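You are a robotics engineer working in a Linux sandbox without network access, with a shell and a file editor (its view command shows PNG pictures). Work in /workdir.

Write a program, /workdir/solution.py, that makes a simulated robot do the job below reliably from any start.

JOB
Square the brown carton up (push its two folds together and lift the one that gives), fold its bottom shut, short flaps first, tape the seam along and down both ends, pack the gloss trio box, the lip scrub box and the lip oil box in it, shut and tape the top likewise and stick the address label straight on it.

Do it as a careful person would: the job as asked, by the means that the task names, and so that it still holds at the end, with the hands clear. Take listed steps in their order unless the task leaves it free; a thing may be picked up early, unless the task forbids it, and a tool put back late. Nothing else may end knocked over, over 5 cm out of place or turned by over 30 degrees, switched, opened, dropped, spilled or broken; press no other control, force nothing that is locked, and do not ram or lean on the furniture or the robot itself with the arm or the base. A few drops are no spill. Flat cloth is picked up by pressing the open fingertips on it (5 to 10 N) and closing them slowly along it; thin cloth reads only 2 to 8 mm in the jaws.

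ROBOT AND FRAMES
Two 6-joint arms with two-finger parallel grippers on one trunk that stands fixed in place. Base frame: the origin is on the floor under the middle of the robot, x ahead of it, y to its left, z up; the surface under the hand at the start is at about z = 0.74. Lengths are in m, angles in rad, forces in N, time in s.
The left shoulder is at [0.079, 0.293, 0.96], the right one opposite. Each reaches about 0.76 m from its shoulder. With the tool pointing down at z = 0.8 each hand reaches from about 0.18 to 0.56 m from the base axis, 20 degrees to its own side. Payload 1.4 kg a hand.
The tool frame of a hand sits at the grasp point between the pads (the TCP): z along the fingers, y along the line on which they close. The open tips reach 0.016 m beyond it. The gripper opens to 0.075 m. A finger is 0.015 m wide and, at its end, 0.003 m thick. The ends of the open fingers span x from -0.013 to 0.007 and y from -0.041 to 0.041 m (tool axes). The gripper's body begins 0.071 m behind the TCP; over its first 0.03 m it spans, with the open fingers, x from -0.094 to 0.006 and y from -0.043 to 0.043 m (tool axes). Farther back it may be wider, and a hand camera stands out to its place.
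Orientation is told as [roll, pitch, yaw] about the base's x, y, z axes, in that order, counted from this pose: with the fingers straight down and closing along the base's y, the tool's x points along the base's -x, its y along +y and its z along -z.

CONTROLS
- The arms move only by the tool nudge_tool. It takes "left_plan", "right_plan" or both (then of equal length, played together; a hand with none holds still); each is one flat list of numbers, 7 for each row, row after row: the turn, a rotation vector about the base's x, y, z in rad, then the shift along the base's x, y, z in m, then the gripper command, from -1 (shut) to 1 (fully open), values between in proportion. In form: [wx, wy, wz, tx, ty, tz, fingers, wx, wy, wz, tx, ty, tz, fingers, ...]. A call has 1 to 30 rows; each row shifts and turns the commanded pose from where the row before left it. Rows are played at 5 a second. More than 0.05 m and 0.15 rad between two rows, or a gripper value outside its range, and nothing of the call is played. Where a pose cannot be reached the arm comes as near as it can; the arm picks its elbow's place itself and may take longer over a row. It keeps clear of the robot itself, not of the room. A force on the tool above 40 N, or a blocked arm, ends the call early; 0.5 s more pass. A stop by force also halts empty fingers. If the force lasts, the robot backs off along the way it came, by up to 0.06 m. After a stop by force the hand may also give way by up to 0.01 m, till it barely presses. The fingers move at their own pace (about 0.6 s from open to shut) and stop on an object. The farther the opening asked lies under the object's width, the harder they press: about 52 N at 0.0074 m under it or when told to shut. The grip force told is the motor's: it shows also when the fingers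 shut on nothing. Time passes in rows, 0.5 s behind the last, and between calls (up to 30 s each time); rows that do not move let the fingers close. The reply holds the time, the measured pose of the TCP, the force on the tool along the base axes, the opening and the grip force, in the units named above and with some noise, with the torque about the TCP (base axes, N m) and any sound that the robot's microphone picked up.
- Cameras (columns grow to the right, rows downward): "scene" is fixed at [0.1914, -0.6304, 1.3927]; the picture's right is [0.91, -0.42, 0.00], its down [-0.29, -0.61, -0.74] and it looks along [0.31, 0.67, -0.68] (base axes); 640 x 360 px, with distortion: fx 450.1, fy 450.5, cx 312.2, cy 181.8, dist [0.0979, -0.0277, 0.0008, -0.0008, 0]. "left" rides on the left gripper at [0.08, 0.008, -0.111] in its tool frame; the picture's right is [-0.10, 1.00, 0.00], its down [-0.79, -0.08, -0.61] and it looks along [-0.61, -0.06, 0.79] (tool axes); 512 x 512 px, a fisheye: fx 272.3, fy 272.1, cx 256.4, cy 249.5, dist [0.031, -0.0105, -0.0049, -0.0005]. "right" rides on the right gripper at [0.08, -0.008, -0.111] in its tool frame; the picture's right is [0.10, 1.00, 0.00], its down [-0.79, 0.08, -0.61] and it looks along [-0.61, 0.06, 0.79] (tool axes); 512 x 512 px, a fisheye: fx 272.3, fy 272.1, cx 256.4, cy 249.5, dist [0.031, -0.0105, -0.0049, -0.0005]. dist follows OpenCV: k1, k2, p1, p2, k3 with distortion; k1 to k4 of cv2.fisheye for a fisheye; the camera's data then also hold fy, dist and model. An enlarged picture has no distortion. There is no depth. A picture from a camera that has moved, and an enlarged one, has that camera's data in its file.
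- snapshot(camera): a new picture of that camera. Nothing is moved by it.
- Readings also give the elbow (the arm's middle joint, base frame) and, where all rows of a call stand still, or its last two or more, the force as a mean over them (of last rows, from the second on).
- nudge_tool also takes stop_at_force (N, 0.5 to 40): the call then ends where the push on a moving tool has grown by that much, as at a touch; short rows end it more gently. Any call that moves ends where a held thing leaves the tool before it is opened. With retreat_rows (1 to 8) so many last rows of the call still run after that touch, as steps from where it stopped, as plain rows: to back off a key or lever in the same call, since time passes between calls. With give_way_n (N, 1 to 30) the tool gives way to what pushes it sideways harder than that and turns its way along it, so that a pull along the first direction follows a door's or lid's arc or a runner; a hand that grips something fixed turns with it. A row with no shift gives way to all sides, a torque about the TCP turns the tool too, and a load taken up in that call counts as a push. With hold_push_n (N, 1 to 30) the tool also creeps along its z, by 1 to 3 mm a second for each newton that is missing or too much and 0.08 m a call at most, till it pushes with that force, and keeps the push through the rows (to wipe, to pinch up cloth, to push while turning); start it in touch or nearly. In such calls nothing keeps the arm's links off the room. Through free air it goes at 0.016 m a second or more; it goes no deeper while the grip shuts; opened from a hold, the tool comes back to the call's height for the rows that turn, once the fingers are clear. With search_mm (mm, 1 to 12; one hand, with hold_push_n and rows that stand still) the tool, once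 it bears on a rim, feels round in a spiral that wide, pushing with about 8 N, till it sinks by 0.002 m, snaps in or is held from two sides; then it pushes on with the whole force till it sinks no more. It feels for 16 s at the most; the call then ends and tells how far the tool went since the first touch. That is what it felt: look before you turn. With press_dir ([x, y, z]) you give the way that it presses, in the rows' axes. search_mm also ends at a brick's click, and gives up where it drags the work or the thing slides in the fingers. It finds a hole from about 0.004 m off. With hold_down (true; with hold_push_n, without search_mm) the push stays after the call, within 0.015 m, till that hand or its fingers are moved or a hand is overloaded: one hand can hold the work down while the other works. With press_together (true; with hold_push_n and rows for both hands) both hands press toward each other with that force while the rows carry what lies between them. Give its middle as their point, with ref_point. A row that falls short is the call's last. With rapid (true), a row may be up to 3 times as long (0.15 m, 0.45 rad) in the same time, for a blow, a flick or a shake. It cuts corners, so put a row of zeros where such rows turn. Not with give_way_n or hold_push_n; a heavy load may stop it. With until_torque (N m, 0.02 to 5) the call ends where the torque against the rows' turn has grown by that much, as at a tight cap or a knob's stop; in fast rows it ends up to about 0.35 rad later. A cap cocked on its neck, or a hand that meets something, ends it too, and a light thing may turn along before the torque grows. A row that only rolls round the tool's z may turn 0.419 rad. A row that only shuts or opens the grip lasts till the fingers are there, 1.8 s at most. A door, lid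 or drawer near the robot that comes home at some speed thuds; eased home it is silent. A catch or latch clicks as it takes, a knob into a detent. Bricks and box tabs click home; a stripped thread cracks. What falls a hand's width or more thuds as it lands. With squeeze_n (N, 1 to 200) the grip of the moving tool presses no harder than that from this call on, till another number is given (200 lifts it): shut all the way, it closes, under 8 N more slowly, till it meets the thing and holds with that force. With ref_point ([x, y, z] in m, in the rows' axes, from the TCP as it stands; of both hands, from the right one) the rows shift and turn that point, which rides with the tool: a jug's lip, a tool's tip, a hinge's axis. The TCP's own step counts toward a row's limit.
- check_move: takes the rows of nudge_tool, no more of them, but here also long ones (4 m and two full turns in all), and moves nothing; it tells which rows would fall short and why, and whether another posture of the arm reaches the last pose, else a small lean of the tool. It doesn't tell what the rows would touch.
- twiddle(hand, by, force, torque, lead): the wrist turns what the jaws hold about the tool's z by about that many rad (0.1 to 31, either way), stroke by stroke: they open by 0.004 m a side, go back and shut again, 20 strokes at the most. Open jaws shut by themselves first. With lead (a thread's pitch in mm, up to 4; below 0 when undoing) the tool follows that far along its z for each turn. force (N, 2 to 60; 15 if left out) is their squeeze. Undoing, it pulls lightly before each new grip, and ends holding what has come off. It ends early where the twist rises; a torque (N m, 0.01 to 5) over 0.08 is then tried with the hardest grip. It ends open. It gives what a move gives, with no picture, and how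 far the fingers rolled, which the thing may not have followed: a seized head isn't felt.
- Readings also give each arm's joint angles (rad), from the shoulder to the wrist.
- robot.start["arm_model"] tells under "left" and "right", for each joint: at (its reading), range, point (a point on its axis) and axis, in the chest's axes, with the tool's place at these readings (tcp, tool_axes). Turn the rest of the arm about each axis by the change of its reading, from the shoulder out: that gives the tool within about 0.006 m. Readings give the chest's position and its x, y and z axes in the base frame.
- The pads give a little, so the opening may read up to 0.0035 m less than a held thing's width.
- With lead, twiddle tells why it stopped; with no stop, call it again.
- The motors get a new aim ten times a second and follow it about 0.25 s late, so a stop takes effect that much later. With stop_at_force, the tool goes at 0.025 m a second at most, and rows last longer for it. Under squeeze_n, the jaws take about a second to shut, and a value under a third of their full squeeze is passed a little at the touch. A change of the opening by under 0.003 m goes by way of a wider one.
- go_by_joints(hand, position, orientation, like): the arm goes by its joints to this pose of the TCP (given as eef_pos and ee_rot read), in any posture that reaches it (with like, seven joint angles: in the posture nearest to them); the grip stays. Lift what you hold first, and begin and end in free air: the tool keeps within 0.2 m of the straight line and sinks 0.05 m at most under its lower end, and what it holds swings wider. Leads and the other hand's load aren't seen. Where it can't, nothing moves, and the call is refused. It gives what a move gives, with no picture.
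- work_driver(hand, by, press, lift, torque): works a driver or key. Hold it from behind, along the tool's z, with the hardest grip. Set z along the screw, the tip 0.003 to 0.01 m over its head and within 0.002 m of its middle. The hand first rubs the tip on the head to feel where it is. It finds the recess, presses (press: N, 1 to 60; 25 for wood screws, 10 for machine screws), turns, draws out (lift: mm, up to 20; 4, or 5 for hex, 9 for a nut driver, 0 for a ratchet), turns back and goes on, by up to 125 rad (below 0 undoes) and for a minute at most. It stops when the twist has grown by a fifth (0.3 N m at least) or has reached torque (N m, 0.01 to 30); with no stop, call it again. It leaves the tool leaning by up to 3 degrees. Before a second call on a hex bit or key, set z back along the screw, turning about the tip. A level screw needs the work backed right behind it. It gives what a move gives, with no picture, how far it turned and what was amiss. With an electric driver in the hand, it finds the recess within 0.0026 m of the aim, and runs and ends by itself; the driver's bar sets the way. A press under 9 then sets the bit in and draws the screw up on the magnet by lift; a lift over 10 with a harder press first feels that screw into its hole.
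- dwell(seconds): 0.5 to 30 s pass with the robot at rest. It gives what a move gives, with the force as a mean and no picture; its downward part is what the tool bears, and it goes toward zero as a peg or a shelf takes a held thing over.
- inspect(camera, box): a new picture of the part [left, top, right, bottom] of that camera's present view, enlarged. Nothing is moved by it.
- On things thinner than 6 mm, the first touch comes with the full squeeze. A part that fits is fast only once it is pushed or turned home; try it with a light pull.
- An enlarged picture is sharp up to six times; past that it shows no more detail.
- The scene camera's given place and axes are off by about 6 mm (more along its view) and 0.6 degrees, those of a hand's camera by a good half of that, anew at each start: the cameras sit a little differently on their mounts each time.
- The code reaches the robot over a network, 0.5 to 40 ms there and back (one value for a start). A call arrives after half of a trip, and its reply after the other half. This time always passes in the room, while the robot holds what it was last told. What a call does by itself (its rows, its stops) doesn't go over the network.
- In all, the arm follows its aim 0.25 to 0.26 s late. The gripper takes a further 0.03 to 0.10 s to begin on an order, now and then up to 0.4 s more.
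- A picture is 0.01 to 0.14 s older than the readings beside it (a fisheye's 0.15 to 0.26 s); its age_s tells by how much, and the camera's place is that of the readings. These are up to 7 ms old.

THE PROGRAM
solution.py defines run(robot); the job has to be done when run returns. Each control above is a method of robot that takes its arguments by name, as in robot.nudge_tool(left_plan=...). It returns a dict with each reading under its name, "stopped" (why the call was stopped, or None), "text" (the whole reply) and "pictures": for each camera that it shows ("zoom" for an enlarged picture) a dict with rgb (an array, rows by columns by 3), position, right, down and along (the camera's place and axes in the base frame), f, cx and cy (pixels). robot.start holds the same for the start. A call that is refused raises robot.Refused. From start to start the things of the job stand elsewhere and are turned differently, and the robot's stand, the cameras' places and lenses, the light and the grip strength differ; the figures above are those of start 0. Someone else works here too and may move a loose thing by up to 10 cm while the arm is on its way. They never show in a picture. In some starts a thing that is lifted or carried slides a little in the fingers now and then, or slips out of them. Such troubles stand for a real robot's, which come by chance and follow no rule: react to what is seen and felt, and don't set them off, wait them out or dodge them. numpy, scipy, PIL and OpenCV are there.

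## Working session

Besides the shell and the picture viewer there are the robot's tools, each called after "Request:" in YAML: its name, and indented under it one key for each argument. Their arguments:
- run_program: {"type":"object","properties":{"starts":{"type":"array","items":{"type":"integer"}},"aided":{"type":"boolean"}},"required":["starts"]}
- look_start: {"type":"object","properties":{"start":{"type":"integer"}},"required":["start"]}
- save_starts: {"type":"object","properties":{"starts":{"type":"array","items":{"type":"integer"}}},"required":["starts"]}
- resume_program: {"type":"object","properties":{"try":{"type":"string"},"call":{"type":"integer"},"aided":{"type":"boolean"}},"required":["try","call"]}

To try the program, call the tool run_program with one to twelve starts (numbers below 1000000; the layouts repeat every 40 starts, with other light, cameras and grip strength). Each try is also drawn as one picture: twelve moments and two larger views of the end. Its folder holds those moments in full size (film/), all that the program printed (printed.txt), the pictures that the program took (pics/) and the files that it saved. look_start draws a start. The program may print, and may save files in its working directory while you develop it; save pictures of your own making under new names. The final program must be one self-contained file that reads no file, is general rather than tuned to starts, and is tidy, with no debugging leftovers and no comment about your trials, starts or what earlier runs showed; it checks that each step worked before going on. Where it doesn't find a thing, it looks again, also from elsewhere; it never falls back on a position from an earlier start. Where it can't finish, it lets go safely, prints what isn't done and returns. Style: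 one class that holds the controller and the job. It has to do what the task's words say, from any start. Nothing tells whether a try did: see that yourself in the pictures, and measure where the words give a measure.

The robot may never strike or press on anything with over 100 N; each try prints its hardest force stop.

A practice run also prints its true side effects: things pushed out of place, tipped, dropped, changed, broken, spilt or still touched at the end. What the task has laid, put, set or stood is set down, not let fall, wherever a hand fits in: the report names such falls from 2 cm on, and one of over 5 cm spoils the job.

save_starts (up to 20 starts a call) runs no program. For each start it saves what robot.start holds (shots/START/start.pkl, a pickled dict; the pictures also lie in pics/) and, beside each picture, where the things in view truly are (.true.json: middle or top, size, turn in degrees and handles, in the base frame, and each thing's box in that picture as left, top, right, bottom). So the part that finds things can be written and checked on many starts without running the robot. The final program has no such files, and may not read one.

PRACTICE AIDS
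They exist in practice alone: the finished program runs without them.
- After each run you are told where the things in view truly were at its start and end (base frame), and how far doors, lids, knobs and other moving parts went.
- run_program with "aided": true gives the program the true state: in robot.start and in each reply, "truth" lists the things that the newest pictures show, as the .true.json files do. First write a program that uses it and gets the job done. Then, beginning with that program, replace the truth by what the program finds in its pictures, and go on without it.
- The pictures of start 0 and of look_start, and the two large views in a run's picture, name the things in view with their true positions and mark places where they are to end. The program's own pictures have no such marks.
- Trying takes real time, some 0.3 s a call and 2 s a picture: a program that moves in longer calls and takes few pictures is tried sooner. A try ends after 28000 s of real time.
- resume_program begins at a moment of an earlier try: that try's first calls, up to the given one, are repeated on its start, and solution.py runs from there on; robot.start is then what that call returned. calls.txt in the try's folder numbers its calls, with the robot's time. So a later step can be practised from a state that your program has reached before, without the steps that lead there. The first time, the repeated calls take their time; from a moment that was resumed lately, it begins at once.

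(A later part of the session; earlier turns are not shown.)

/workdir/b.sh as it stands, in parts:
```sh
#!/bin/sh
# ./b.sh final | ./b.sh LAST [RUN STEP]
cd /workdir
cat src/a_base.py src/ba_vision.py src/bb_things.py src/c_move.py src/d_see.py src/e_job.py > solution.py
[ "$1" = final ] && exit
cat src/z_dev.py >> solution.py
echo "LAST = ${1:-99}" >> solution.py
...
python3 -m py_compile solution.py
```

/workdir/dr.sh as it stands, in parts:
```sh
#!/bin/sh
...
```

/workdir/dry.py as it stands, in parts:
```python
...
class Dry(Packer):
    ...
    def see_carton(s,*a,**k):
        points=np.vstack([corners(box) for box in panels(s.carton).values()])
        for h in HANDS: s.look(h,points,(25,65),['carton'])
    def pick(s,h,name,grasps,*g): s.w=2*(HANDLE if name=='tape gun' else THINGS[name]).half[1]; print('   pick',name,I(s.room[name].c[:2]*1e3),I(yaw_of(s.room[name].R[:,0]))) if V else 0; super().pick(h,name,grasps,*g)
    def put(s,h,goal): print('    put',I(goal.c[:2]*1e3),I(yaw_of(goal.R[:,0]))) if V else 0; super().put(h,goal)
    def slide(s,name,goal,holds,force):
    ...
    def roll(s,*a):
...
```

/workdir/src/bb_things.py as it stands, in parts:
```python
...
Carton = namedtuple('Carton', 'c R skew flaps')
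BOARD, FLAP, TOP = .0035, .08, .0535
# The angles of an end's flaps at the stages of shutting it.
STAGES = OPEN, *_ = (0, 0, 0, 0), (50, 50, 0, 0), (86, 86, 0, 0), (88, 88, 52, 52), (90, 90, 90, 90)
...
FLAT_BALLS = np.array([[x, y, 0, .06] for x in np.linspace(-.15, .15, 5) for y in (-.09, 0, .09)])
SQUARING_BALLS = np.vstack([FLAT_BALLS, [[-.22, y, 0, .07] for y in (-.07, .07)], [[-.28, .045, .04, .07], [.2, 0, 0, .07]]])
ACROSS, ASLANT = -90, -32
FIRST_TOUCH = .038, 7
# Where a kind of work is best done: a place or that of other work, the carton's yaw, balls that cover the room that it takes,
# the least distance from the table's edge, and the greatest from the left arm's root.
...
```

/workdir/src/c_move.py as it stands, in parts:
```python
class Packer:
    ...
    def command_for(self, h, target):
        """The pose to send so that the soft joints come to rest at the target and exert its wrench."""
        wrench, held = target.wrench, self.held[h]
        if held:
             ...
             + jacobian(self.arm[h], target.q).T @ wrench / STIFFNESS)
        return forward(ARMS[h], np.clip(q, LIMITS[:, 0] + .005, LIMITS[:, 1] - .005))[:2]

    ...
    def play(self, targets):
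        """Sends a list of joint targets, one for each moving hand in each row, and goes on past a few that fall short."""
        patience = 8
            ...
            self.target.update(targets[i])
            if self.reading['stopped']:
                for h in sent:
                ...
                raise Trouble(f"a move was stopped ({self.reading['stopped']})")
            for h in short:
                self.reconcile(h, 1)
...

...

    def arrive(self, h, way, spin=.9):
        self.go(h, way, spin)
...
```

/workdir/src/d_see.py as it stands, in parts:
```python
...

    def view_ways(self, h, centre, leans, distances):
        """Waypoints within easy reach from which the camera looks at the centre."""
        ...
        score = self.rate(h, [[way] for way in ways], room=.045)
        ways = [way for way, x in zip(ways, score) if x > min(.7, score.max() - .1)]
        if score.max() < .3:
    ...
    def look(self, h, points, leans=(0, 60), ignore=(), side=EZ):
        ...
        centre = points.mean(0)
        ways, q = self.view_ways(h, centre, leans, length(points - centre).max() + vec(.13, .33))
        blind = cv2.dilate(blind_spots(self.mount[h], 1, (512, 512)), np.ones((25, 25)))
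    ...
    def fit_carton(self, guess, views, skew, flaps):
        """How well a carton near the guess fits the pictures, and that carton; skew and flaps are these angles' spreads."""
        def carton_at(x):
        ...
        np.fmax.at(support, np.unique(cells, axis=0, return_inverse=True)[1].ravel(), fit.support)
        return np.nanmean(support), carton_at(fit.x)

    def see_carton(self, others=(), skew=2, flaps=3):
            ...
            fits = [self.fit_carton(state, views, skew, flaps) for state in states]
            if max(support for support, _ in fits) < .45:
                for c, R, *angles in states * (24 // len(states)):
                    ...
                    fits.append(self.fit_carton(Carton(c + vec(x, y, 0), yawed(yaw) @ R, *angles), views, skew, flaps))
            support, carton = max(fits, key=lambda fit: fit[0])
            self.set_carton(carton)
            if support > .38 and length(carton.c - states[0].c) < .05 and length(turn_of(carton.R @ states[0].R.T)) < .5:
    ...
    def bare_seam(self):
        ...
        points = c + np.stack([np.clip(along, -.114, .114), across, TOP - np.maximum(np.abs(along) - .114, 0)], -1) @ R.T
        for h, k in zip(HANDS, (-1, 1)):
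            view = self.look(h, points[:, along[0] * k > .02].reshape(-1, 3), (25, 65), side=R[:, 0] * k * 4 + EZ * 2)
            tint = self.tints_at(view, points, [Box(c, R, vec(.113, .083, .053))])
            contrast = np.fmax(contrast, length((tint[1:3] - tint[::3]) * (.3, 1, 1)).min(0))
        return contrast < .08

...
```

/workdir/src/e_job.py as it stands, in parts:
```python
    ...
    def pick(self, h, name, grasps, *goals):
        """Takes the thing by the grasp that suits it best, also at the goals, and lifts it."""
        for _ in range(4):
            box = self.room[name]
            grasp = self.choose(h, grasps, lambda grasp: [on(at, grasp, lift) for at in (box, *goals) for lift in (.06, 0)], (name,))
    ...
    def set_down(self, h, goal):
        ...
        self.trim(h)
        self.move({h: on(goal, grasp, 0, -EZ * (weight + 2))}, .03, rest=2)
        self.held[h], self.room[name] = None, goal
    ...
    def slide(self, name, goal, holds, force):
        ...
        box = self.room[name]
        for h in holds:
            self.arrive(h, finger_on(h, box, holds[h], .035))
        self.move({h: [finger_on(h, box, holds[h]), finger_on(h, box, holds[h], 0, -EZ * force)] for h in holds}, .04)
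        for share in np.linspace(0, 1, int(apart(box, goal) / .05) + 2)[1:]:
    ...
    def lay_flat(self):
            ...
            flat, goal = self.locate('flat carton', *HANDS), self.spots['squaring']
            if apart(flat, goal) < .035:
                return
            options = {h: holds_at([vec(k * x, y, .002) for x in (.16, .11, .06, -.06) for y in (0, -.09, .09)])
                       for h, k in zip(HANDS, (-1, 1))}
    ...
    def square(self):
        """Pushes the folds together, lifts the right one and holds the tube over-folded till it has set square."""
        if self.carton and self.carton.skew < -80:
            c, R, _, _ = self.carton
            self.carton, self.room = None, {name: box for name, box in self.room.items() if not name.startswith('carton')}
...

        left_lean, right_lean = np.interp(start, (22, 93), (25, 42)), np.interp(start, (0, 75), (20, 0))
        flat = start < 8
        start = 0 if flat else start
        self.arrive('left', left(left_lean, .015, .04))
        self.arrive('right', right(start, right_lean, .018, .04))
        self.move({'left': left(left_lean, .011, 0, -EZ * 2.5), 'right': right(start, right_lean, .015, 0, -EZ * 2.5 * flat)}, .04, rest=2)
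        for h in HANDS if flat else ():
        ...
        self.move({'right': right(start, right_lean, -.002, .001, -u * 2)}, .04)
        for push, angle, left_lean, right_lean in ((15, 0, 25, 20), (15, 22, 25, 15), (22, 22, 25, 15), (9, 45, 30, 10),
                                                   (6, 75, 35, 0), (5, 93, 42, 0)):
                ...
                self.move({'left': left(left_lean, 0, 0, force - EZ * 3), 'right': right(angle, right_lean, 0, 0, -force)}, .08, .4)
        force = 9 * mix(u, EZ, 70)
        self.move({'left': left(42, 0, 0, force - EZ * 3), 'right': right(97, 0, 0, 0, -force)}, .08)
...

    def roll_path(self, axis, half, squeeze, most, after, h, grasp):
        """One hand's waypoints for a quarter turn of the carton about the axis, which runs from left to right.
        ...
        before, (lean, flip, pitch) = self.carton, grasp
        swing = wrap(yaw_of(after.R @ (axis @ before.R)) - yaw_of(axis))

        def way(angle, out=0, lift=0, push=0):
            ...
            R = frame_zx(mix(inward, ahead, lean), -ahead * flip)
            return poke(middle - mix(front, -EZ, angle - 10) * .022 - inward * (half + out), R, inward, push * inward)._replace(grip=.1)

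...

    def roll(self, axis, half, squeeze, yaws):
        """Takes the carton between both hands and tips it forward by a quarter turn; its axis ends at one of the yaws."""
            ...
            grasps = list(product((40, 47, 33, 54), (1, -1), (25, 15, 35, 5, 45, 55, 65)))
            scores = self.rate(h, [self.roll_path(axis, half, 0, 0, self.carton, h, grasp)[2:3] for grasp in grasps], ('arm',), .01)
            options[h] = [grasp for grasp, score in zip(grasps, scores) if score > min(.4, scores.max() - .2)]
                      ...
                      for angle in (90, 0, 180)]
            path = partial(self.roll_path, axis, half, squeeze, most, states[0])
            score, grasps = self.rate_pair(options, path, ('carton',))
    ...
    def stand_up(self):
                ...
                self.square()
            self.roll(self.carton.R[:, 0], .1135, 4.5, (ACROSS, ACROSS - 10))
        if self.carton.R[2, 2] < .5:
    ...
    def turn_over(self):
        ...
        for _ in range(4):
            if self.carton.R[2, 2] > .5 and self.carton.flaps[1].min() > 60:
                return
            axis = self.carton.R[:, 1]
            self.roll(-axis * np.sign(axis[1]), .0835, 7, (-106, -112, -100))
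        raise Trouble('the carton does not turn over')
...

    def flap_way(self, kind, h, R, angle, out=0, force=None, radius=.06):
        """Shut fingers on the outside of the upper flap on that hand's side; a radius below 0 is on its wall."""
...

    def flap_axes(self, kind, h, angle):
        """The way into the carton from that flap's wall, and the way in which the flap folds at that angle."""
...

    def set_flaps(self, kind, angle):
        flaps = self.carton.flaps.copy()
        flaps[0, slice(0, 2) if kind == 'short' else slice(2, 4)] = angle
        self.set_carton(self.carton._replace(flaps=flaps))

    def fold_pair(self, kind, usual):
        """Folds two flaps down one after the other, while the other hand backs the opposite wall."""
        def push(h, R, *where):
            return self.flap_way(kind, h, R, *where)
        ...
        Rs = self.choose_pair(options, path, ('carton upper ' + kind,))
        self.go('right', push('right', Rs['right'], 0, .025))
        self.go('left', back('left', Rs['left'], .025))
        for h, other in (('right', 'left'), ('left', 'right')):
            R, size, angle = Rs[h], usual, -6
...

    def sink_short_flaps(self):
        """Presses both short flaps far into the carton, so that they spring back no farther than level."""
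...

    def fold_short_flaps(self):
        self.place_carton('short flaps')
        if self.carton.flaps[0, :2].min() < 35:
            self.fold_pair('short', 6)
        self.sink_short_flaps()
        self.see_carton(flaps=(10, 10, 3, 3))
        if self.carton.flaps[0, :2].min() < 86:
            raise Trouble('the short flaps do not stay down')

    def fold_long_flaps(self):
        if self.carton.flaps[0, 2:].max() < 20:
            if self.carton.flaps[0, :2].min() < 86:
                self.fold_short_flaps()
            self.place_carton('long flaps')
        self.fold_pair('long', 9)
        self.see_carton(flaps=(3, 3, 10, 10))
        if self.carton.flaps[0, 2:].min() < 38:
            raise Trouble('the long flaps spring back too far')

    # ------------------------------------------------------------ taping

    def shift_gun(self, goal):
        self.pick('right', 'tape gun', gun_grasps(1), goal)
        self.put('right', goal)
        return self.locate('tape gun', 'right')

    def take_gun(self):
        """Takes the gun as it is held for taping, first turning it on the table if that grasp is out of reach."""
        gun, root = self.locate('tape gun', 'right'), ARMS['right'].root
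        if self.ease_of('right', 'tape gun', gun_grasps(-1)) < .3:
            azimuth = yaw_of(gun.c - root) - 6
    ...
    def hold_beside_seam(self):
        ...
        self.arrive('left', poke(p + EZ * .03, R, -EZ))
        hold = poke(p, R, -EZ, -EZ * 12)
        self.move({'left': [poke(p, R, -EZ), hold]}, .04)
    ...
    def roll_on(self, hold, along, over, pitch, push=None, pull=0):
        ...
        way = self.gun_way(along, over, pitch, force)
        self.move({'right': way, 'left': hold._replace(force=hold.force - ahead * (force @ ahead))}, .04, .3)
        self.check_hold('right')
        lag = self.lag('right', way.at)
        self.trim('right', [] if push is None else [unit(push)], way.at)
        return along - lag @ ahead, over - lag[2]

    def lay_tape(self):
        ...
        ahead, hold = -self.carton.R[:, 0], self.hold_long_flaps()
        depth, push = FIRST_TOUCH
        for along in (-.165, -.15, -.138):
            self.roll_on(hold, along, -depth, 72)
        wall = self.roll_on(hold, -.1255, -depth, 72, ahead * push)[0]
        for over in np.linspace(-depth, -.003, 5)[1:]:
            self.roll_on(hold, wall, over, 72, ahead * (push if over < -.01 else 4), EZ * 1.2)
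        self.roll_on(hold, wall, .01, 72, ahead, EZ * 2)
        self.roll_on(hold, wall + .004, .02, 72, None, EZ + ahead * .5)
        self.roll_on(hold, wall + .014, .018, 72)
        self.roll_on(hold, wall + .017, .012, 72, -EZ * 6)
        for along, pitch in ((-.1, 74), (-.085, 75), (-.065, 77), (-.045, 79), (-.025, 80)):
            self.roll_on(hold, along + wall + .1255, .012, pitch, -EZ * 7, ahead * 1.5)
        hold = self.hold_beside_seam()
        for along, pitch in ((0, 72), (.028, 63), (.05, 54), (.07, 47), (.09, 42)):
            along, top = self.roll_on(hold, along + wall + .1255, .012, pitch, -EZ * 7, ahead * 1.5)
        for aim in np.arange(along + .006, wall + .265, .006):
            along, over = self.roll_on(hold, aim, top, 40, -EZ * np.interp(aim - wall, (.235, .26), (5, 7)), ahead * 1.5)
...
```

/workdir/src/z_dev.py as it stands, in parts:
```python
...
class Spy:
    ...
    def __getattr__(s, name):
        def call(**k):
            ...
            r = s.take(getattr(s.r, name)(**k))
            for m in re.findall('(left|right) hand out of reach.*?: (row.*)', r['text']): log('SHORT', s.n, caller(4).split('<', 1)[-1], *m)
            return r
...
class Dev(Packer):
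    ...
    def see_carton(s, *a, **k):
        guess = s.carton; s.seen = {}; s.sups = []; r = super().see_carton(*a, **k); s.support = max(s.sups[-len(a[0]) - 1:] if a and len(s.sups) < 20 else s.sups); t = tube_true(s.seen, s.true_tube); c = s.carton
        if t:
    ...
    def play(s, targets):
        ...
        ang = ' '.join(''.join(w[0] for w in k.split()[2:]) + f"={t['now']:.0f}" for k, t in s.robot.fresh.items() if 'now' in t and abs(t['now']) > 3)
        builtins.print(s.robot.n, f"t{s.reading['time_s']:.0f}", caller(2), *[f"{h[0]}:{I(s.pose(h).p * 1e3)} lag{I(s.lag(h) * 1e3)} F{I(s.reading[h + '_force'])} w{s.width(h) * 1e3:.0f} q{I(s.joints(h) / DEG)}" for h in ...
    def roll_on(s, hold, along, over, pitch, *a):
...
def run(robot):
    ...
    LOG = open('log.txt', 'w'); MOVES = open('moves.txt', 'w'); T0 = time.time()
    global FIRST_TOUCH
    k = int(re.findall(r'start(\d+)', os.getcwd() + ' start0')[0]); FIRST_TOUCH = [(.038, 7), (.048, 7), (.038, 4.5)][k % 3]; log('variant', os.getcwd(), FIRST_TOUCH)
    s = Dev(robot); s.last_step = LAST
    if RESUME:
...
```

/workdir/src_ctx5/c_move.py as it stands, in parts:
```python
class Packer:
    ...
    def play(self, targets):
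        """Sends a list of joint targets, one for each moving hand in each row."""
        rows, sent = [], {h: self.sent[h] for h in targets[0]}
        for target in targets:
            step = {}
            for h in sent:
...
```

```bash
cd /workdir; cp -r src src_ctx11; cat > p1.py <<'EOF'
from ed import *
# --- set_down: press by depth, not by force
sub('j', "self.move({h: on(goal, grasp, 0, -EZ * (weight + 2))}, .03, rest=2)",
    "self.move({h: [on(goal, grasp, -.004), on(goal, grasp, -.006, -EZ * weight)]}, .03, rest=2)")
# --- blocked stops
cut('m', "            if self.reading['stopped']:", "            for h in short:", '''            if stop := self.reading['stopped']:
                self.sent.update({h: self.read_pose(h) for h in sent})
                if 'blocked' not in stop or patience < 3 or max(length(self.lag(h)) for h in sent) > .02:
                    for h in sent:
                        self.stay(h, self.target[h].grip)
                    raise Trouble(f'a move was stopped ({stop})')
                i, patience = i - (patience > 5), patience - 3
''')
sub('m', '''"""Sends a list of joint targets, one for each moving hand in each row, and goes on past a few that fall short."""''',
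    '''"""Sends a list of joint targets, one for each moving hand in each row.

        It goes on past a few rows that fall short, and where an arm counts as blocked although it stands where it is wanted.
        """''')
cut('m', "        wrench, held = target.wrench, self.held[h]", "        return forward(ARMS[h], np.clip", '''        J, held, sag = jacobian(self.arm[h], target.q), self.held[h], 0
        if held:
            arm = forward(self.arm[h], target.q)[1] @ held.balls[:, :3].mean(0)
            sag = held.weight * np.r_[EZ, np.cross(arm, EZ)] @ J / STIFFNESS
            sag = sag * min(.045 / length(J[:3] @ sag), 1)
        friction = FRICTION * vec(1, 1 + 1.05 * max(np.sin(target.q[1]), -.3), 1, 1, 1, 1)
        q = target.q - self.error[h][:6] + self.bias[h] + friction * target.side + target.wrench @ J / STIFFNESS + sag
''')
# --- taping
sub('j', "hold._replace(force=hold.force - ahead * (force @ ahead))}, .04, .3)",
    "hold._replace(force=hold.force - ahead * max(force @ ahead, force @ ahead / 2))}, .04, .3)")
sub('j', "        lag = self.lag('right', way.at)\n", "        lag = self.lag('right', way.at)\n        if length(lag) > .045:\n            raise Trouble('the tape gun is held up')\n")
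sub('j', "hold = poke(p, R, -EZ, -EZ * 12)", "hold = poke(p, R, -EZ, -EZ * 10)")
cut('j', "        depth, push = FIRST_TOUCH", "        for along, pitch in ((-.1, 74)", '''        for along in (-.165, -.15, -.138):
            self.roll_on(hold, along, -.043, 72)
        wall = self.roll_on(hold, -.1255, -.043, 72, ahead * 7)[0]
        for over, push in ((-.033, 7), (-.023, 7), (-.013, 7), (-.003, 4)):
            self.roll_on(hold, wall, over, 72, ahead * push, EZ * 1.2)
        for past in (.021, .025, .03):
            self.roll_on(hold, wall, .01, 72, ahead, EZ * 2)
            self.roll_on(hold, wall + .004, .02, 72, None, EZ + ahead * .5)
            self.roll_on(hold, wall + past - .004, .018, 72, None, ahead)
            if self.roll_on(hold, wall + past, .012, 72, -EZ * 5, ahead * 1.5)[1] > 0:
                break
            self.roll_on(hold, wall, -.003, 72, ahead * 2, EZ * 1.2)
        else:
            raise Trouble('the roller does not get over the edge of the carton')
''')
sub('j', "((-.1, 74), (-.085, 75),", "((-.097, 74), (-.083, 75),")
sub('t', "FIRST_TOUCH = .038, 7\n", "")
cut('z', "    global FIRST_TOUCH", "    s = Dev(robot)", "")
sub('z', '''F{I(s.reading[h + '_force'])} w''', '''F{I(s.reading[h + '_force'])} off{length(s.sent[h][0] - s.read_pose(h)[0]) * 1e3:.0f}/{length(turn_of(s.sent[h][1] @ s.read_pose(h)[1].T)) / DEG:.0f} w''')
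sub('z', "            for m in re.findall('(left|right) hand out", "            if r.get('stopped'): log('stopped', s.n, caller(4).split('<', 1)[-1], r['stopped'][:70])\n            for m in re.findall('(left|right) hand out")
# --- squaring
sub('j', '''        if self.carton and self.carton.skew < -80:
            c, R''', '''        if self.carton and abs(self.carton.skew) < 20:
            return
        if self.carton and self.carton.skew < -80:
            c, R''')
cut('j', "        for push, angle, left_lean, right_lean in ((15, 0", "        force = 9 * mix(u, EZ, 70)", '''        if flat:
            squeeze(15, 0, 25, 20)
            stretch = squeeze(15, 22, 25, 15)
            if not any(squeeze(push, 22, 25, 15) < stretch - .0007 * (push - 15) - .0025 for push in (22, 26, 30)):
                squeeze(10, 0, 25, 20)
                squeeze(0, 0, 25, 20)
                raise Trouble('neither fold gives')
        for push, angle, left_lean, right_lean in ((9, 45, 30, 10), (6, 75, 35, 0), (5, 93, 42, 0)):
            if angle >= min(start, 93):
                squeeze(push, angle, left_lean, right_lean)
''')
sub('j', '''        left_lean, right_lean = np.interp(start''', '''        def squeeze(push, angle, left_lean, right_lean):
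            """Pushes the folds together; tells how much farther apart they stay than those of a tube at that angle."""
            way = unit(u * .22 + mix(u, EZ, angle) * .16)
            self.move({'left': left(left_lean, 0, 0, push * way - EZ * 3), 'right': right(angle, right_lean, 0, 0, -push * way)},
                      .08, .4)
            return (self.lag('left') - self.lag('right')) @ way

        left_lean, right_lean = np.interp(start''')
sub('j', "if apart(flat, goal) < .035:\n                return\n            options", "if apart(flat, goal) < .025 + .005 * tries:\n                return\n            options")
sub('j', "        for _ in range(4):\n            flat, goal = self.locate('flat carton'", "        for tries in range(5):\n            flat, goal = self.locate('flat carton'")
sub('t', "[[-.22, y, 0, .07] for y in (-.07, .07)]", "[[-.225, y, 0, .07] for y in (-.085, .085)]")
# --- rolls
cut('j', "    def roll_path(self", "        swing = wrap", '''    def roll_path(self, axis, clamp, most, after, h, grasp):
        """One hand's waypoints for a quarter turn of the carton about the axis, which runs from left to right.

        The hand turns along by `most`. The fingertips bear beside the carton's middle, toward the side that is to come up,
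        so that its weight helps it round.
        """
        before, (half, squeeze, beside, grip), (lean, flip, pitch) = self.carton, clamp, grasp
''')
sub('j', '''            return poke(middle - mix(front, -EZ, angle - 10) * .022 - inward * (half + out), R, inward, push * inward)._replace(grip=.1)''',
 '''            p = middle - mix(front, -EZ, angle) * beside - mix(EZ, front, angle) * .0035 - inward * (half + out)
            return poke(p, R, inward, push * inward)._replace(grip=grip)''')
sub('j', "def roll(self, axis, half, squeeze, yaws):", "def roll(self, axis, clamp, yaws):")
sub('j', "self.roll_path(axis, half, 0, 0, self.carton, h, grasp)", "self.roll_path(axis, clamp, 0, self.carton, h, grasp)")
sub('j', "partial(self.roll_path, axis, half, squeeze, most", "partial(self.roll_path, axis, clamp, most")
sub('j', "self.roll(self.carton.R[:, 0], .1135, 4.5, ", "self.roll(self.carton.R[:, 0], Clamp(.1135, 4.5, .028, -.45), ")
sub('j', "np.sign(axis[1]), .0835, 7, ", "np.sign(axis[1]), Clamp(.0835, 7, .022, .1), ")
sub('t', "BOARD, FLAP, TOP =", "# How two hands hold the carton: half the way between them, their push, how far beside its middle, and their grip command.\nClamp = namedtuple('Clamp', 'half push beside grip')\nBOARD, FLAP, TOP =")
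sub('j', '''            if self.carton.R[2, 2] > .5 and self.carton.flaps[1].min() > 60:
                return
''', '''            if self.carton.R[2, 2] > .5 and self.carton.flaps[1].min() > 60:
                return self.spread_long_flaps()
''')
# --- flaps
sub('j', "force=None, radius=.06):", "force=None, radius=.064):")
cut('j', "        for h, other in (('right', 'left'), ('left', 'right')):", "    def sink_short_flaps", '''        for h in upright:
            other, R, size, angle = OTHER[h], Rs[h], usual, -6
            self.move({h: push(h, R, 0, .025), other: back(other, Rs[other], .025)})
            self.settle(*HANDS)
            bias = dict(self.bias)
            self.move({h: push(h, R, 0), other: back(other, Rs[other])}, .06)
            for rounds in range(1, 10):
                aim = min(angle + 20, 90)
                inward, face = self.flap_axes(kind, h, aim)
                force = size * (face - mix(EZ, inward, aim) * .15 * cos(aim))
                self.move({h: push(h, R, aim, 0, force), other: back(other, Rs[other], 0, -inward * (force @ inward))}, .05)
                lag = (self.lag(h) - inward * (self.lag(other) @ inward)) @ face
                size, angle = np.clip(size + 150 * lag, usual * .5, usual * 1.6), np.clip(aim - lag / .064 / DEG, 0, aim + 5)
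                if aim == 90 and angle > 79 or angle < 8 * (rounds - 2):
                    break
                self.trim(h, [face])
                self.trim(other, [inward])
            self.wait(4 if angle > 70 else .5)
            self.bias = bias
            back_off = [push(h, R, 65, 0, size * .3 * self.flap_axes(kind, h, 65)[1]), push(h, R, 40, .005)] if angle > 40 else []
            back_off += [push(h, R, 15 * (angle > 15), .02, None, .07), push(h, R, 0, .025)]
            self.move({h: back_off, other: [back(other, Rs[other])] * (len(back_off) - 1) + [back(other, Rs[other], .025)]}, .08)
            if angle < 70:
                return False
            self.set_flaps(kind, 50, [h])
        return True

    def spread_long_flaps(self):
        """Bends both long flaps a little outward, since one that leans inward locks the short flaps."""
        def pull(h, R, angle, out=0, size=0, radius=.064):
            face = self.flap_axes('long', h, angle)[1]
            return poke(self.flap_way('long', h, np.eye(3), angle, -BOARD - out, None, radius).p + TIP + face * 0, R, -face, -size * face)

        def path(h, R):
            return [pull(h, R, 0, .025, 0, .11), pull(h, R, 0, .025), pull(h, R, -32)]

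        u = self.carton.R[:, 0]
        options = {h: [R for lean in (0, 15, 30, 42) for R in fan(
            mix(-EZ, u * np.sign(u @ (self.carton.c - ARMS[h].root)), lean), u, (10,), (0, 180, 30, -30, 150, 210))] for h in HANDS}
        Rs = self.choose_pair(options, path, ('carton upper long',))
        for h in HANDS:
            self.arrive(h, path(h, Rs[h])[0])
        self.move({h: [pull(h, Rs[h], 0, .025), pull(h, Rs[h], 0), pull(h, Rs[h], -15, 0, 4.5), pull(h, Rs[h], -32, 0, 7.5)]
                   for h in HANDS}, .05)
        self.wait(3)
        self.move({h: [pull(h, Rs[h], -15, 0, 2)] + path(h, Rs[h])[1::-1] for h in HANDS}, .06)
        self.set_flaps('long', -6)
        self.see_carton()

''')
cut('j', "        self.go('right', push('right', Rs['right'], 0, .025))", "        for h in upright:", '''        for h in HANDS:
            self.go(h, push(h, Rs[h], 0, .025) if h == upright[0] else back(h, Rs[h], .025))
''')
sub('j', '''        """Folds two flaps down one after the other, while the other hand backs the opposite wall."""
''', '''        """Folds two flaps down one after the other, while the other hand backs the opposite wall; tells whether they went."""
        upright = [h for h in ('right', 'left') if self.carton.flaps[0, FLAP_OF[kind][h]] < 38]
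        if not upright:
            return True

''')
cut('j', "    def set_flaps(self", "        self.set_carton(self.carton._replace(flaps=flaps))", '''    def set_flaps(self, kind, angle, hands=HANDS):
        flaps = self.carton.flaps.copy()
        flaps[0, [FLAP_OF[kind][h] for h in hands]] = angle
''')
sub('t', "# The angles of an end's flaps", "# The flap that each hand folds.\nFLAP_OF = {'short': {'right': 0, 'left': 1}, 'long': {'left': 2, 'right': 3}}\n# The angles of an end's flaps")
cut('j', "    def fold_short_flaps(self):", "    # ------------------------------------------------------------ taping", '''    def fold_short_flaps(self):
        if self.carton.flaps[0, 2:].max() > 6:
            self.place_carton('long flaps')
            self.spread_long_flaps()
        self.place_carton('short flaps')
        if not self.fold_pair('short', 6):
            self.see_carton()
            self.place_carton('long flaps')
            self.spread_long_flaps()
            raise Trouble('a short flap does not go down')
        for _ in range(2):
            self.sink_short_flaps()
            self.see_carton(flaps=(10, 10, 3, 3))
            if self.carton.flaps[0, :2].min() > 86:
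                return
        if self.carton.flaps[0, :2].min() < 78:
            raise Trouble('the short flaps do not stay down')

    def fold_long_flaps(self):
        if self.carton.flaps[0, 2:].max() < 20:
            if self.carton.flaps[0, :2].min() < 78:
                self.fold_short_flaps()
            self.place_carton('long flaps')
        if not self.fold_pair('long', 9):
            raise Trouble('a long flap does not go down')
        self.see_carton(flaps=(3, 3, 10, 10))
        if self.carton.flaps[0, 2:].min() < 38:
            raise Trouble('the long flaps spring back too far')

''')
# flap points
cut('j', "    def flap_way(self", "    def flap_axes", '''    def flap_point(self, kind, h, angle, out, radius):
        """A point that far outside the inner face of the upper flap on that hand's side; a radius below 0 is on its wall."""
        inward, face = self.flap_axes(kind, h, angle)
        half, height = (.11, .0465) if kind == 'short' else (.08, .05)
        return self.carton.c + EZ * height - inward * half + mix(EZ, inward, angle) * radius - face * out

    def flap_way(self, kind, h, R, angle, out=0, force=None, radius=.064):
        """Shut fingers on the outside of that flap."""
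        return poke(self.flap_point(kind, h, angle, BOARD + out, radius), R, self.flap_axes(kind, h, angle)[1], force)

''')
sub('j', "poke(self.flap_way('long', h, np.eye(3), angle, -BOARD - out, None, radius).p + TIP + face * 0, R, -face, -size * face)",
    "poke(self.flap_point('long', h, angle, -out, radius), R, -face, -size * face)")
# --- flap scan
sub('s', '''"""How well a carton near the guess fits the pictures, and that carton; skew and flaps are these angles' spreads."""''',
 '''"""How well a carton near the guess fits the pictures, that carton and the cameras; skew and flaps are spreads."""''')
sub('s', "        return np.nanmean(support), carton_at(fit.x)\n", '''        return np.nanmean(support), carton_at(fit.x), fit.cameras

    @staticmethod
    def scan_flaps(carton, views, cameras):
        """The carton with each upper flap at the angle at which its rim and its sides lie best on edges in the pictures."""
        def with_flap(i, angle):
            flaps = carton.flaps.copy()
            flaps[0, i] = angle
            return carton._replace(flaps=flaps)

        def evidence(i, angle):
            solids, total = panels(with_flap(i, angle)), float(abs(angle - carton.flaps[0, i]) < 8)
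            c, R, half = solids[f"carton upper {'short' if i < 2 else 'long'} flap {i}"]
            face, side, up = (R * half).T
            edges = joined([part for p in (c + face, c - face) for part in (
                edge(p + up - side, p + up + side, gap=half[1] / 6),
                *[edge(p + end - up * .4, p + end + up, gap=.014) for end in (side, -side)])])
            for view, camera in zip(views, cameras):
                profiles, seen = edge_profiles(view.image, *trace(camera, edges), edges.kinds, 2)
                found = np.where(seen & ~hidden(camera.p, edges.points, solids.values()), profiles.max(1) - .65, np.nan)
                total += np.nansum(np.fmax(*found.reshape(2, -1)) * np.repeat((1, 1.5), (12, 8)))
            return total

        for i in (3, 2, 1, 0):
            if i > 1 or carton.flaps[0, 2:].min() < 70:
                carton = with_flap(i, max(range(-14, 104, 2), key=partial(evidence, i)))
        return carton
''')
sub('s', "max(support for support, _ in fits) < .45", "max(fit[0] for fit in fits) < .45")
sub('s', "            support, carton = max(fits, key=lambda fit: fit[0])\n", '''            support, carton, cameras = max(fits, key=lambda fit: fit[0])
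            if support > .3 and carton.R[2, 2] > .5:
                scanned = self.scan_flaps(carton, views, cameras)
                if np.abs(scanned.flaps - carton.flaps).max() > 10:
                    support, carton, _ = self.fit_carton(scanned, views, 2, 3)
''')
# --- seam
sub('s', "x > min(.7, score.max() - .1)]", "x > min(ease, score.max() - .1)]")
sub('s', "def view_ways(self, h, centre, leans, distances):", "def view_ways(self, h, centre, leans, distances, ease=.7):")
sub('s', "ways, q = self.view_ways(h, centre, leans, length(points - centre).max() + vec(.13, .33))",
 "ways, q = self.view_ways(h, centre, leans, length(points - centre).max() + vec(.13, .33), .7 if side is EZ else .5)")
cut('s', "        for h, k in zip(HANDS, (-1, 1)):\n            view = self.look(h, points[:", "        return contrast < .08", '''        normals = np.where(np.abs(along[..., None]) > .114, np.sign(along[..., None]) * R[:, 0], EZ)
        for h, k in zip(HANDS, (-1, 1)):
            view = self.look(h, points[:, along[0] * k > .02].reshape(-1, 3), (25, 80), side=R[:, 0] * k * 4 + EZ * 2)
            tint = self.tints_at(view, points, [Box(c, R, vec(.113, .083, .053))])
            tint[dot(unit(self.camera(view).p - points), normals) < .3] = np.nan
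            contrast = np.fmax(contrast, length((tint[1:3] - tint[::3]) * (.3, 1, 1)).min(0))
''')
sub('z', "s.support = max(s.sups[-len(a[0]) - 1:] if a and len(s.sups) < 20 else s.sups)", "s.support = max(s.sups)")
EOF
python3 p1.py && ./b.sh 99 && cat dry.py fake.py | head -80
```

```text
"""dry run without physics: python3 dry.py layouts... ; env FIRST/LAST"""
from nv import *
ROOMS=pickle.load(open('/workdir/v/rooms.pkl','rb'))
class Dry(Packer):
    def survey(s):
        d=unplain(ROOMS[s.n]); s.room.update(d['room']); s.table_top=d['table_top']; s.mount=d['mount']
        if 'tape gun' not in s.room: s.room['tape gun']=Box(vec(.05,-.53,.769),yawed(-40),THINGS['tape gun'].half)
        s.rest('right'); s.rest('left'); s.gun_home=s.locate('tape gun','right'); s.rest('right'); s.locate('label feeder','left')
    def command_for(s,h,t): return forward(s.arm[h],t.q)[:2]
    def trim(s,*a,**k): pass
    def reconcile(s,h,k): pass
    def see_gun_in_hand(s): pass
    def snap(s,h): pass
    def tints_at(s,view,points,solids=()): return points*np.nan
    def recognize(s,name,views): return 0
    def is_packed(s,name):
        c,R,_,_=s.carton; s.look('left',(c+square_grid(20,.005)*(1,.7,0)@R.T)[::8,::8].reshape(-1,3),(0,25)); return True
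    def see_carton(s,*a,**k):
        points=np.vstack([corners(box) for box in panels(s.carton).values()])
        for h in HANDS: s.look(h,points,(25,65),['carton'])
    def pick(s,h,name,grasps,*g): s.w=2*(HANDLE if name=='tape gun' else THINGS[name]).half[1]; print('   pick',name,I(s.room[name].c[:2]*1e3),I(yaw_of(s.room[name].R[:,0]))) if V else 0; super().pick(h,name,grasps,*g)
    def put(s,h,goal): print('    put',I(goal.c[:2]*1e3),I(yaw_of(goal.R[:,0]))) if V else 0; super().put(h,goal)
    def slide(s,name,goal,holds,force):
        box=s.room[name]; P=np.array([corners(between(box,goal,t)) for t in np.linspace(0,1,12)]); P=np.linspace(P[:,:,None],P[:,None],9)
        gaps={n:round(box_gap(b,P).min()*1e3) for n,b in s.room.items() if n not in(name,'table')}
        print('   slide',name,I(box.c[:2]*1e3),I(yaw_of(box.R[:,0])),'->',I(goal.c[:2]*1e3),[I(x[0][:2]*100)+f'/{x[1]}/{x[2]}' for x in holds.values()],{n:g for n,g in gaps.items() if g<12}); super().slide(name,goal,holds,force)
    def width(s,h): return s.w if h in s.target and s.target[h].grip==-1 else s.reading[h+'_grip_width']
    def roll_on(s,hold,along,over,pitch,*a):
        r=super().roll_on(hold,along,over,pitch,*a); s.heard+='snap'*(pitch==48)
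        return (.1255,over-.02) if along>.117 and over>0 else r
    def choose(s,h,options,path_of,ignore=(),room=.015):
        sc=s.rate(h,[path_of(o) for o in options],ignore,room).max()
        if sc<.35: print('      choose',caller(),round(sc,2),s.why(h,[path_of(o) for o in options],ignore,room))
        return super().choose(h,options,path_of,ignore,room)
    def choose_pair(s,options,path_of,ignore=(),room=.015):
        sc,r=super().rate_pair(options,path_of,ignore,room)
        if sc<-.1: print('      PAIR',caller(),round(sc,2),*[s.why(h,[path_of(h,o) for o in options[h]],ignore+('arm',),room) for h in HANDS])
        r=super().choose_pair(options,path_of,ignore,room); P={h:[path_of(h,r[h])] for h in HANDS}
        sc=[s.rate(h,P[h],ignore+('arm',),room)[0] for h in HANDS]; g=ball_gap(*[s.balls(h,s.postures(h,P[h])[0][0],P[h][0][0].grip) for h in HANDS]).min()
        if min(sc)<.35 or g<.008: print('      pair',caller(),I(vec(*sc)*100),'gap',round(g*1e3))
        return r
    def why(s,h,paths,ignore,room):
        sc=s.rate(h,paths,ignore,room); i=sc.argmax(); q,m=s.postures(h,[paths[i]]); q=q[0]; C,r=s.balls(h,q,paths[0][0].grip); r[FINGER_ENDS]=-1
        g={n:round(float((box_gap(b,C)-r).min())*1e3) for n,b in s.room.items() if not n.startswith(ignore)}
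        if 'arm' not in ignore: g['arm']=round(1e3*ball_gap((C,r),s.balls(OTHER[h])).min()-10)
        L=np.minimum(q-LIMITS[:,0],LIMITS[:,1]-q); k=np.unravel_index(L.argmin(),L.shape)
        return f"[{h[0]} {sc[i]:.2f} m{m.min()/DEG:.0f} j{k[1]+1}@{k[0]} {({n:v for n,v in g.items() if v<6})}]"
    def rate_pair(s,*a):
        r=super().rate_pair(*a)
        if caller().startswith('roll'): s.rolls=getattr(s,'rolls',[])+[r]
        return r
    def roll(s,*a):
        s.rolls=[]
        try: super().roll(*a)
        finally:
            r=max(s.rolls,key=lambda r:r[0])
            if r[0]<.25 or len(s.rolls)>3: print('      roll',round(r[0],2),len(s.rolls),*r[1].values())
    def play(s,targets):
        for h in targets[0]:
            Q=np.array([x[h].q for x in targets]); C,r=s.balls(h,Q,targets[-1][h].grip); r[FINGER_ENDS]=-1; o=OTHER[h]
            bad={n:round(float((box_gap(b,C)-r).min())*1e3) for n,b in s.room.items()}
            bad['arm']=round(1e3*ball_gap((C,r),s.balls(o,np.array([x[o].q for x in targets]),targets[-1][o].grip) if o in targets[0] else s.balls(o)).min())
            m=np.minimum(Q-LIMITS[:,0],LIMITS[:,1]-Q).min(0)/DEG; free=sys._getframe(1).f_code.co_name=='go'; who=caller()
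            bad={n:v for n,v in bad.items() if v<-3 and (free or not (n.startswith('carton') or s.held[h] and n=='table' or n in BOXES+('tape gun',) and who.startswith(('pick','set_down','put','pack'))))}
            if (bad or m.min()<3) and (who,h) not in s.told: s.told.add((who,h)); print('      !',who,h,bad,'j',m.argmin()+1,round(m.min()))
        super().play(targets)
    def work(s):
        for x in s.steps():
            if not s.attempt(*x): return
    def attempt(s,name,step):
        t=s.reading['time_s']; t0=time.time()
        try: step()
        except Trouble as e: print('  TROUBLE',name,e,[f'{x.name}:{x.lineno}' for x in traceback.extract_tb(e.__traceback__)[1:]]); return False
        if V: print(' ',name,round(s.reading['time_s']-t),'s',round(time.time()-t0),'cpu')
        if name=='make room': print('   spots',{k[:5]:I(v.c[:2]*100) for k,v in s.spots.items()})
        return True
V=os.environ.get('V')
for n in map(int,sys.argv[1:]):
    print('== layout',n); s=Dry(Fake(pickle.load(open(f'shots/{n}/start.pkl','rb')))); s.n=n; s.w=0; s.told=set(); s.work(); print('   sim',round(s.reading['time_s']),'calls',s.robot.n)
import numpy as np
```

```bash
cd /workdir; ./dr.sh "1 16 27" "21 29 39"
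```

```text
== layout 1
   spots {'squar': '41,-14', 'short': '39,-1', 'long ': '42,-7', 'packi': '39,0'}
   slide flat carton 532,-250 -53 -> 410,-140 ['-16,0/25/0', '16,0/25/0'] {}
  TROUBLE square the carton up neither fold gives ['square:1511']
   sim 106 calls 47
== layout 16
   spots {'squar': '45,-14', 'short': '44,-1', 'long ': '47,-4', 'packi': '43,6'}
   slide flat carton 515,-211 -114 -> 450,-140 ['-16,0/38/0', '16,0/10/0'] {}
  TROUBLE square the carton up neither fold gives ['square:1511']
   sim 98 calls 44
== layout 27
   spots {'squar': '38,-16', 'short': '38,-2', 'long ': '42,-13', 'packi': '38,-1'}
   slide flat carton 445,-308 -83 -> 380,-160 ['-16,0/25/0', '16,0/10/0'] {}
  TROUBLE square the carton up neither fold gives ['square:1511']
   sim 129 calls 57
== layout 21
   spots {'squar': '41,-14', 'short': '39,-1', 'long ': '42,-8', 'packi': '39,0'}
   slide flat carton 477,-221 -126 -> 410,-140 ['-16,0/38/45', '16,0/10/0'] {}
  TROUBLE square the carton up neither fold gives ['square:1511']
   sim 132 calls 57
== layout 29
   spots {'squar': '40,-19', 'short': '39,-1', 'long ': '42,-4', 'packi': '39,0'}
   slide flat carton 513,-220 -93 -> 400,-190 ['-16,0/25/45', '16,0/10/0'] {'leaflet': 5}
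  TROUBLE square the carton up neither fold gives ['square:1511']
   sim 101 calls 43
== layout 39
   spots {'squar': '36,-13', 'short': '38,-5', 'long ': '41,-10', 'packi': '37,-2'}
   slide flat carton 466,-249 -99 -> 360,-130 ['-16,0/25/0', '16,0/10/0'] {}
  TROUBLE square the carton up neither fold gives ['square:1511']
   sim 97 calls 44
```

```bash
cd /workdir; python3 - <<'EOF'
s=open('dry.py').read()
s=s.replace("    def reconcile(s,h,k): pass\n","    def reconcile(s,h,k): pass\n    def lag(s,h,at=TIP): return super().lag(h,at)-(s.target[h].wrench[:3]*.001 if sys._getframe(1).f_code.co_name=='squeeze' else 0)\n")
open('dry.py','w').write(s)
EOF
./dr.sh "1 16 27" "21 29 39"
```

```text
== layout 1
   spots {'squar': '41,-14', 'short': '39,-1', 'long ': '42,-7', 'packi': '39,0'}
   slide flat carton 532,-250 -53 -> 410,-140 ['-16,0/25/0', '16,0/25/0'] {}
Traceback (most recent call last):
  File "/workdir/dry.py", line 80, in <module>
    print('== layout',n); s=Dry(Fake(pickle.load(open(f'shots/{n}/start.pkl','rb')))); s.n=n; s.w=0; s.told=set(); s.work(); print('   sim',round(s.reading['time_s']),'calls',s.robot.n)
                                                                                                                   ~~~~~~^^
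  File "/workdir/dry.py", line 70, in work
    if not s.attempt(*x): return
           ~~~~~~~~~^^^^
  File "/workdir/dry.py", line 73, in attempt
    try: step()
         ~~~~^^
  File "ALL", line 1898, in tape
  File "ALL", line 1273, in is_taped
  File "ALL", line 1268, in bare_seam
  File "ALL", line 969, in camera
AttributeError: 'NoneType' object has no attribute 'hand'
== layout 21
   spots {'squar': '41,-14', 'short': '39,-1', 'long ': '42,-8', 'packi': '39,0'}
   slide flat carton 477,-221 -126 -> 410,-140 ['-16,0/38/45', '16,0/10/0'] {}
Traceback (most recent call last):
  File "/workdir/dry.py", line 80, in <module>
    print('== layout',n); s=Dry(Fake(pickle.load(open(f'shots/{n}/start.pkl','rb')))); s.n=n; s.w=0; s.told=set(); s.work(); print('   sim',round(s.reading['time_s']),'calls',s.robot.n)
                                                                                                                   ~~~~~~^^
  File "/workdir/dry.py", line 70, in work
    if not s.attempt(*x): return
           ~~~~~~~~~^^^^
  File "/workdir/dry.py", line 73, in attempt
    try: step()
         ~~~~^^
  File "ALL", line 1898, in tape
  File "ALL", line 1273, in is_taped
  File "ALL", line 1268, in bare_seam
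  File "ALL", line 969, in camera
AttributeError: 'NoneType' object has no attribute 'hand'
```

```bash
cd /workdir; sed -i 's/    def snap(s,h): pass/    def snap(s,h): return View(h,s.joints(h),s.mount[h],None)/' dry.py; ./dr.sh "1 16 27" "21 29 39"
```

```text
== layout 1
   spots {'squar': '41,-14', 'short': '39,-1', 'long ': '42,-7', 'packi': '39,0'}
   slide flat carton 532,-250 -53 -> 410,-140 ['-16,0/25/0', '16,0/25/0'] {}
      ! arrive:942 left {'arm': -12} j 4 21
   sim 1134 calls 460
== layout 16
   spots {'squar': '45,-14', 'short': '44,-1', 'long ': '47,-4', 'packi': '43,6'}
   slide flat carton 515,-211 -114 -> 450,-140 ['-16,0/38/0', '16,0/10/0'] {}
      roll 0.66 5 (40, 1, 35) (40, 1, 25)
      roll 0.43 5 (40, 1, 15) (33, -1, 45)
   sim 1159 calls 471
== layout 27
   spots {'squar': '38,-16', 'short': '38,-2', 'long ': '42,-13', 'packi': '38,-1'}
   slide flat carton 445,-308 -83 -> 380,-160 ['-16,0/25/0', '16,0/10/0'] {}
      roll 0.45 5 (40, 1, 45) (40, 1, 35)
      choose pick:1303 0.3 [r 0.30 m6 j6@0 {}]
      choose pick:1303 0.3 [r 0.30 m6 j6@0 {}]
   sim 1076 calls 434
== layout 21
   spots {'squar': '41,-14', 'short': '39,-1', 'long ': '42,-8', 'packi': '39,0'}
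   slide flat carton 477,-221 -126 -> 410,-140 ['-16,0/38/45', '16,0/10/0'] {}
   slide gloss trio box 665,297 100 -> 576,287 ['0,-1/25/90'] {}
   sim 1166 calls 467
== layout 29
   spots {'squar': '40,-19', 'short': '39,-1', 'long ': '42,-4', 'packi': '39,0'}
   slide flat carton 513,-220 -93 -> 400,-190 ['-16,0/25/45', '16,0/10/0'] {'leaflet': 5}
      roll 0.3 5 (33, -1, 25) (33, -1, 55)
   sim 1109 calls 449
== layout 39
   spots {'squar': '36,-13', 'short': '38,-5', 'long ': '41,-10', 'packi': '37,-2'}
   slide flat carton 466,-249 -99 -> 360,-130 ['-16,0/25/0', '16,0/10/0'] {}
      roll 0.43 5 (40, 1, 45) (40, 1, 35)
      roll 0.39 7 (40, -1, 15) (40, -1, 65)
      roll 0.24 18 (33, -1, 35) (33, 1, 55)
      choose pick:1303 0.28 [l 0.28 m35 j3@0 {'label feeder': 4}]
   sim 1149 calls 469
```

```bash
cd /workdir; cat > p2.py <<'EOF'
from ed import *
sub('m', "    def arrive(self, h, way, spin=.9):", '''    def meet(self, ways):
        """Takes the hands to their waypoints, the left one first; the right one makes way for it if need be."""
        goal = inverse(self.arm['left'], ways['left'].p, ways['left'].R)[0]
        if ball_gap(self.balls('left', goal), self.balls('right')) < .03:
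            self.rest('right')
        for h, way in ways.items():
            self.go(h, way)
        self.settle(*ways)

    def arrive(self, h, way, spin=.9):''')
sub('j', '''        for h in holds:
            self.arrive(h, finger_on(h, box, holds[h], .035))
''', "        self.meet({h: finger_on(h, box, holds[h], .035) for h in holds})\n")
sub('j', '''        self.arrive('left', left(left_lean, .015, .04))
        self.arrive('right', right(start, right_lean, .018, .04))
''', "        self.meet({'left': left(left_lean, .015, .04), 'right': right(start, right_lean, .018, .04)})\n")
sub('j', '''        for h in HANDS:
            self.go(h, paths[h][0])
''', "        self.meet({h: paths[h][0] for h in HANDS})\n")
sub('j', '''        for h in HANDS:
            self.go(h, push(h, Rs[h], 0, .025) if h == upright[0] else back(h, Rs[h], .025))
''', "        self.meet({h: push(h, Rs[h], 0, .025) if h == upright[0] else back(h, Rs[h], .025) for h in HANDS})\n")
sub('j', '''        for h in HANDS:
            self.arrive(h, path(h, Rs[h])[0])
''', "        self.meet({h: path(h, Rs[h])[0] for h in HANDS})\n")
sub('j', '''        for h in HANDS:
            self.arrive(h, push(h, chosen[h], 30, .02))
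''', "        self.meet({h: push(h, chosen[h], 30, .02) for h in HANDS})\n")
EOF
python3 p2.py; ./dr.sh "1" "33"; ./b.sh 99
```

```text
== layout 1
   spots {'squar': '41,-14', 'short': '39,-1', 'long ': '42,-7', 'packi': '39,0'}
   slide flat carton 532,-250 -53 -> 410,-140 ['-16,0/25/0', '16,0/25/0'] {}
   sim 1138 calls 461
== layout 33
   spots {'squar': '41,-14', 'short': '39,-1', 'long ': '42,-4', 'packi': '39,0'}
   slide flat carton 563,-230 -69 -> 410,-140 ['-16,0/25/45', '16,0/25/0'] {}
   sim 1159 calls 472
```

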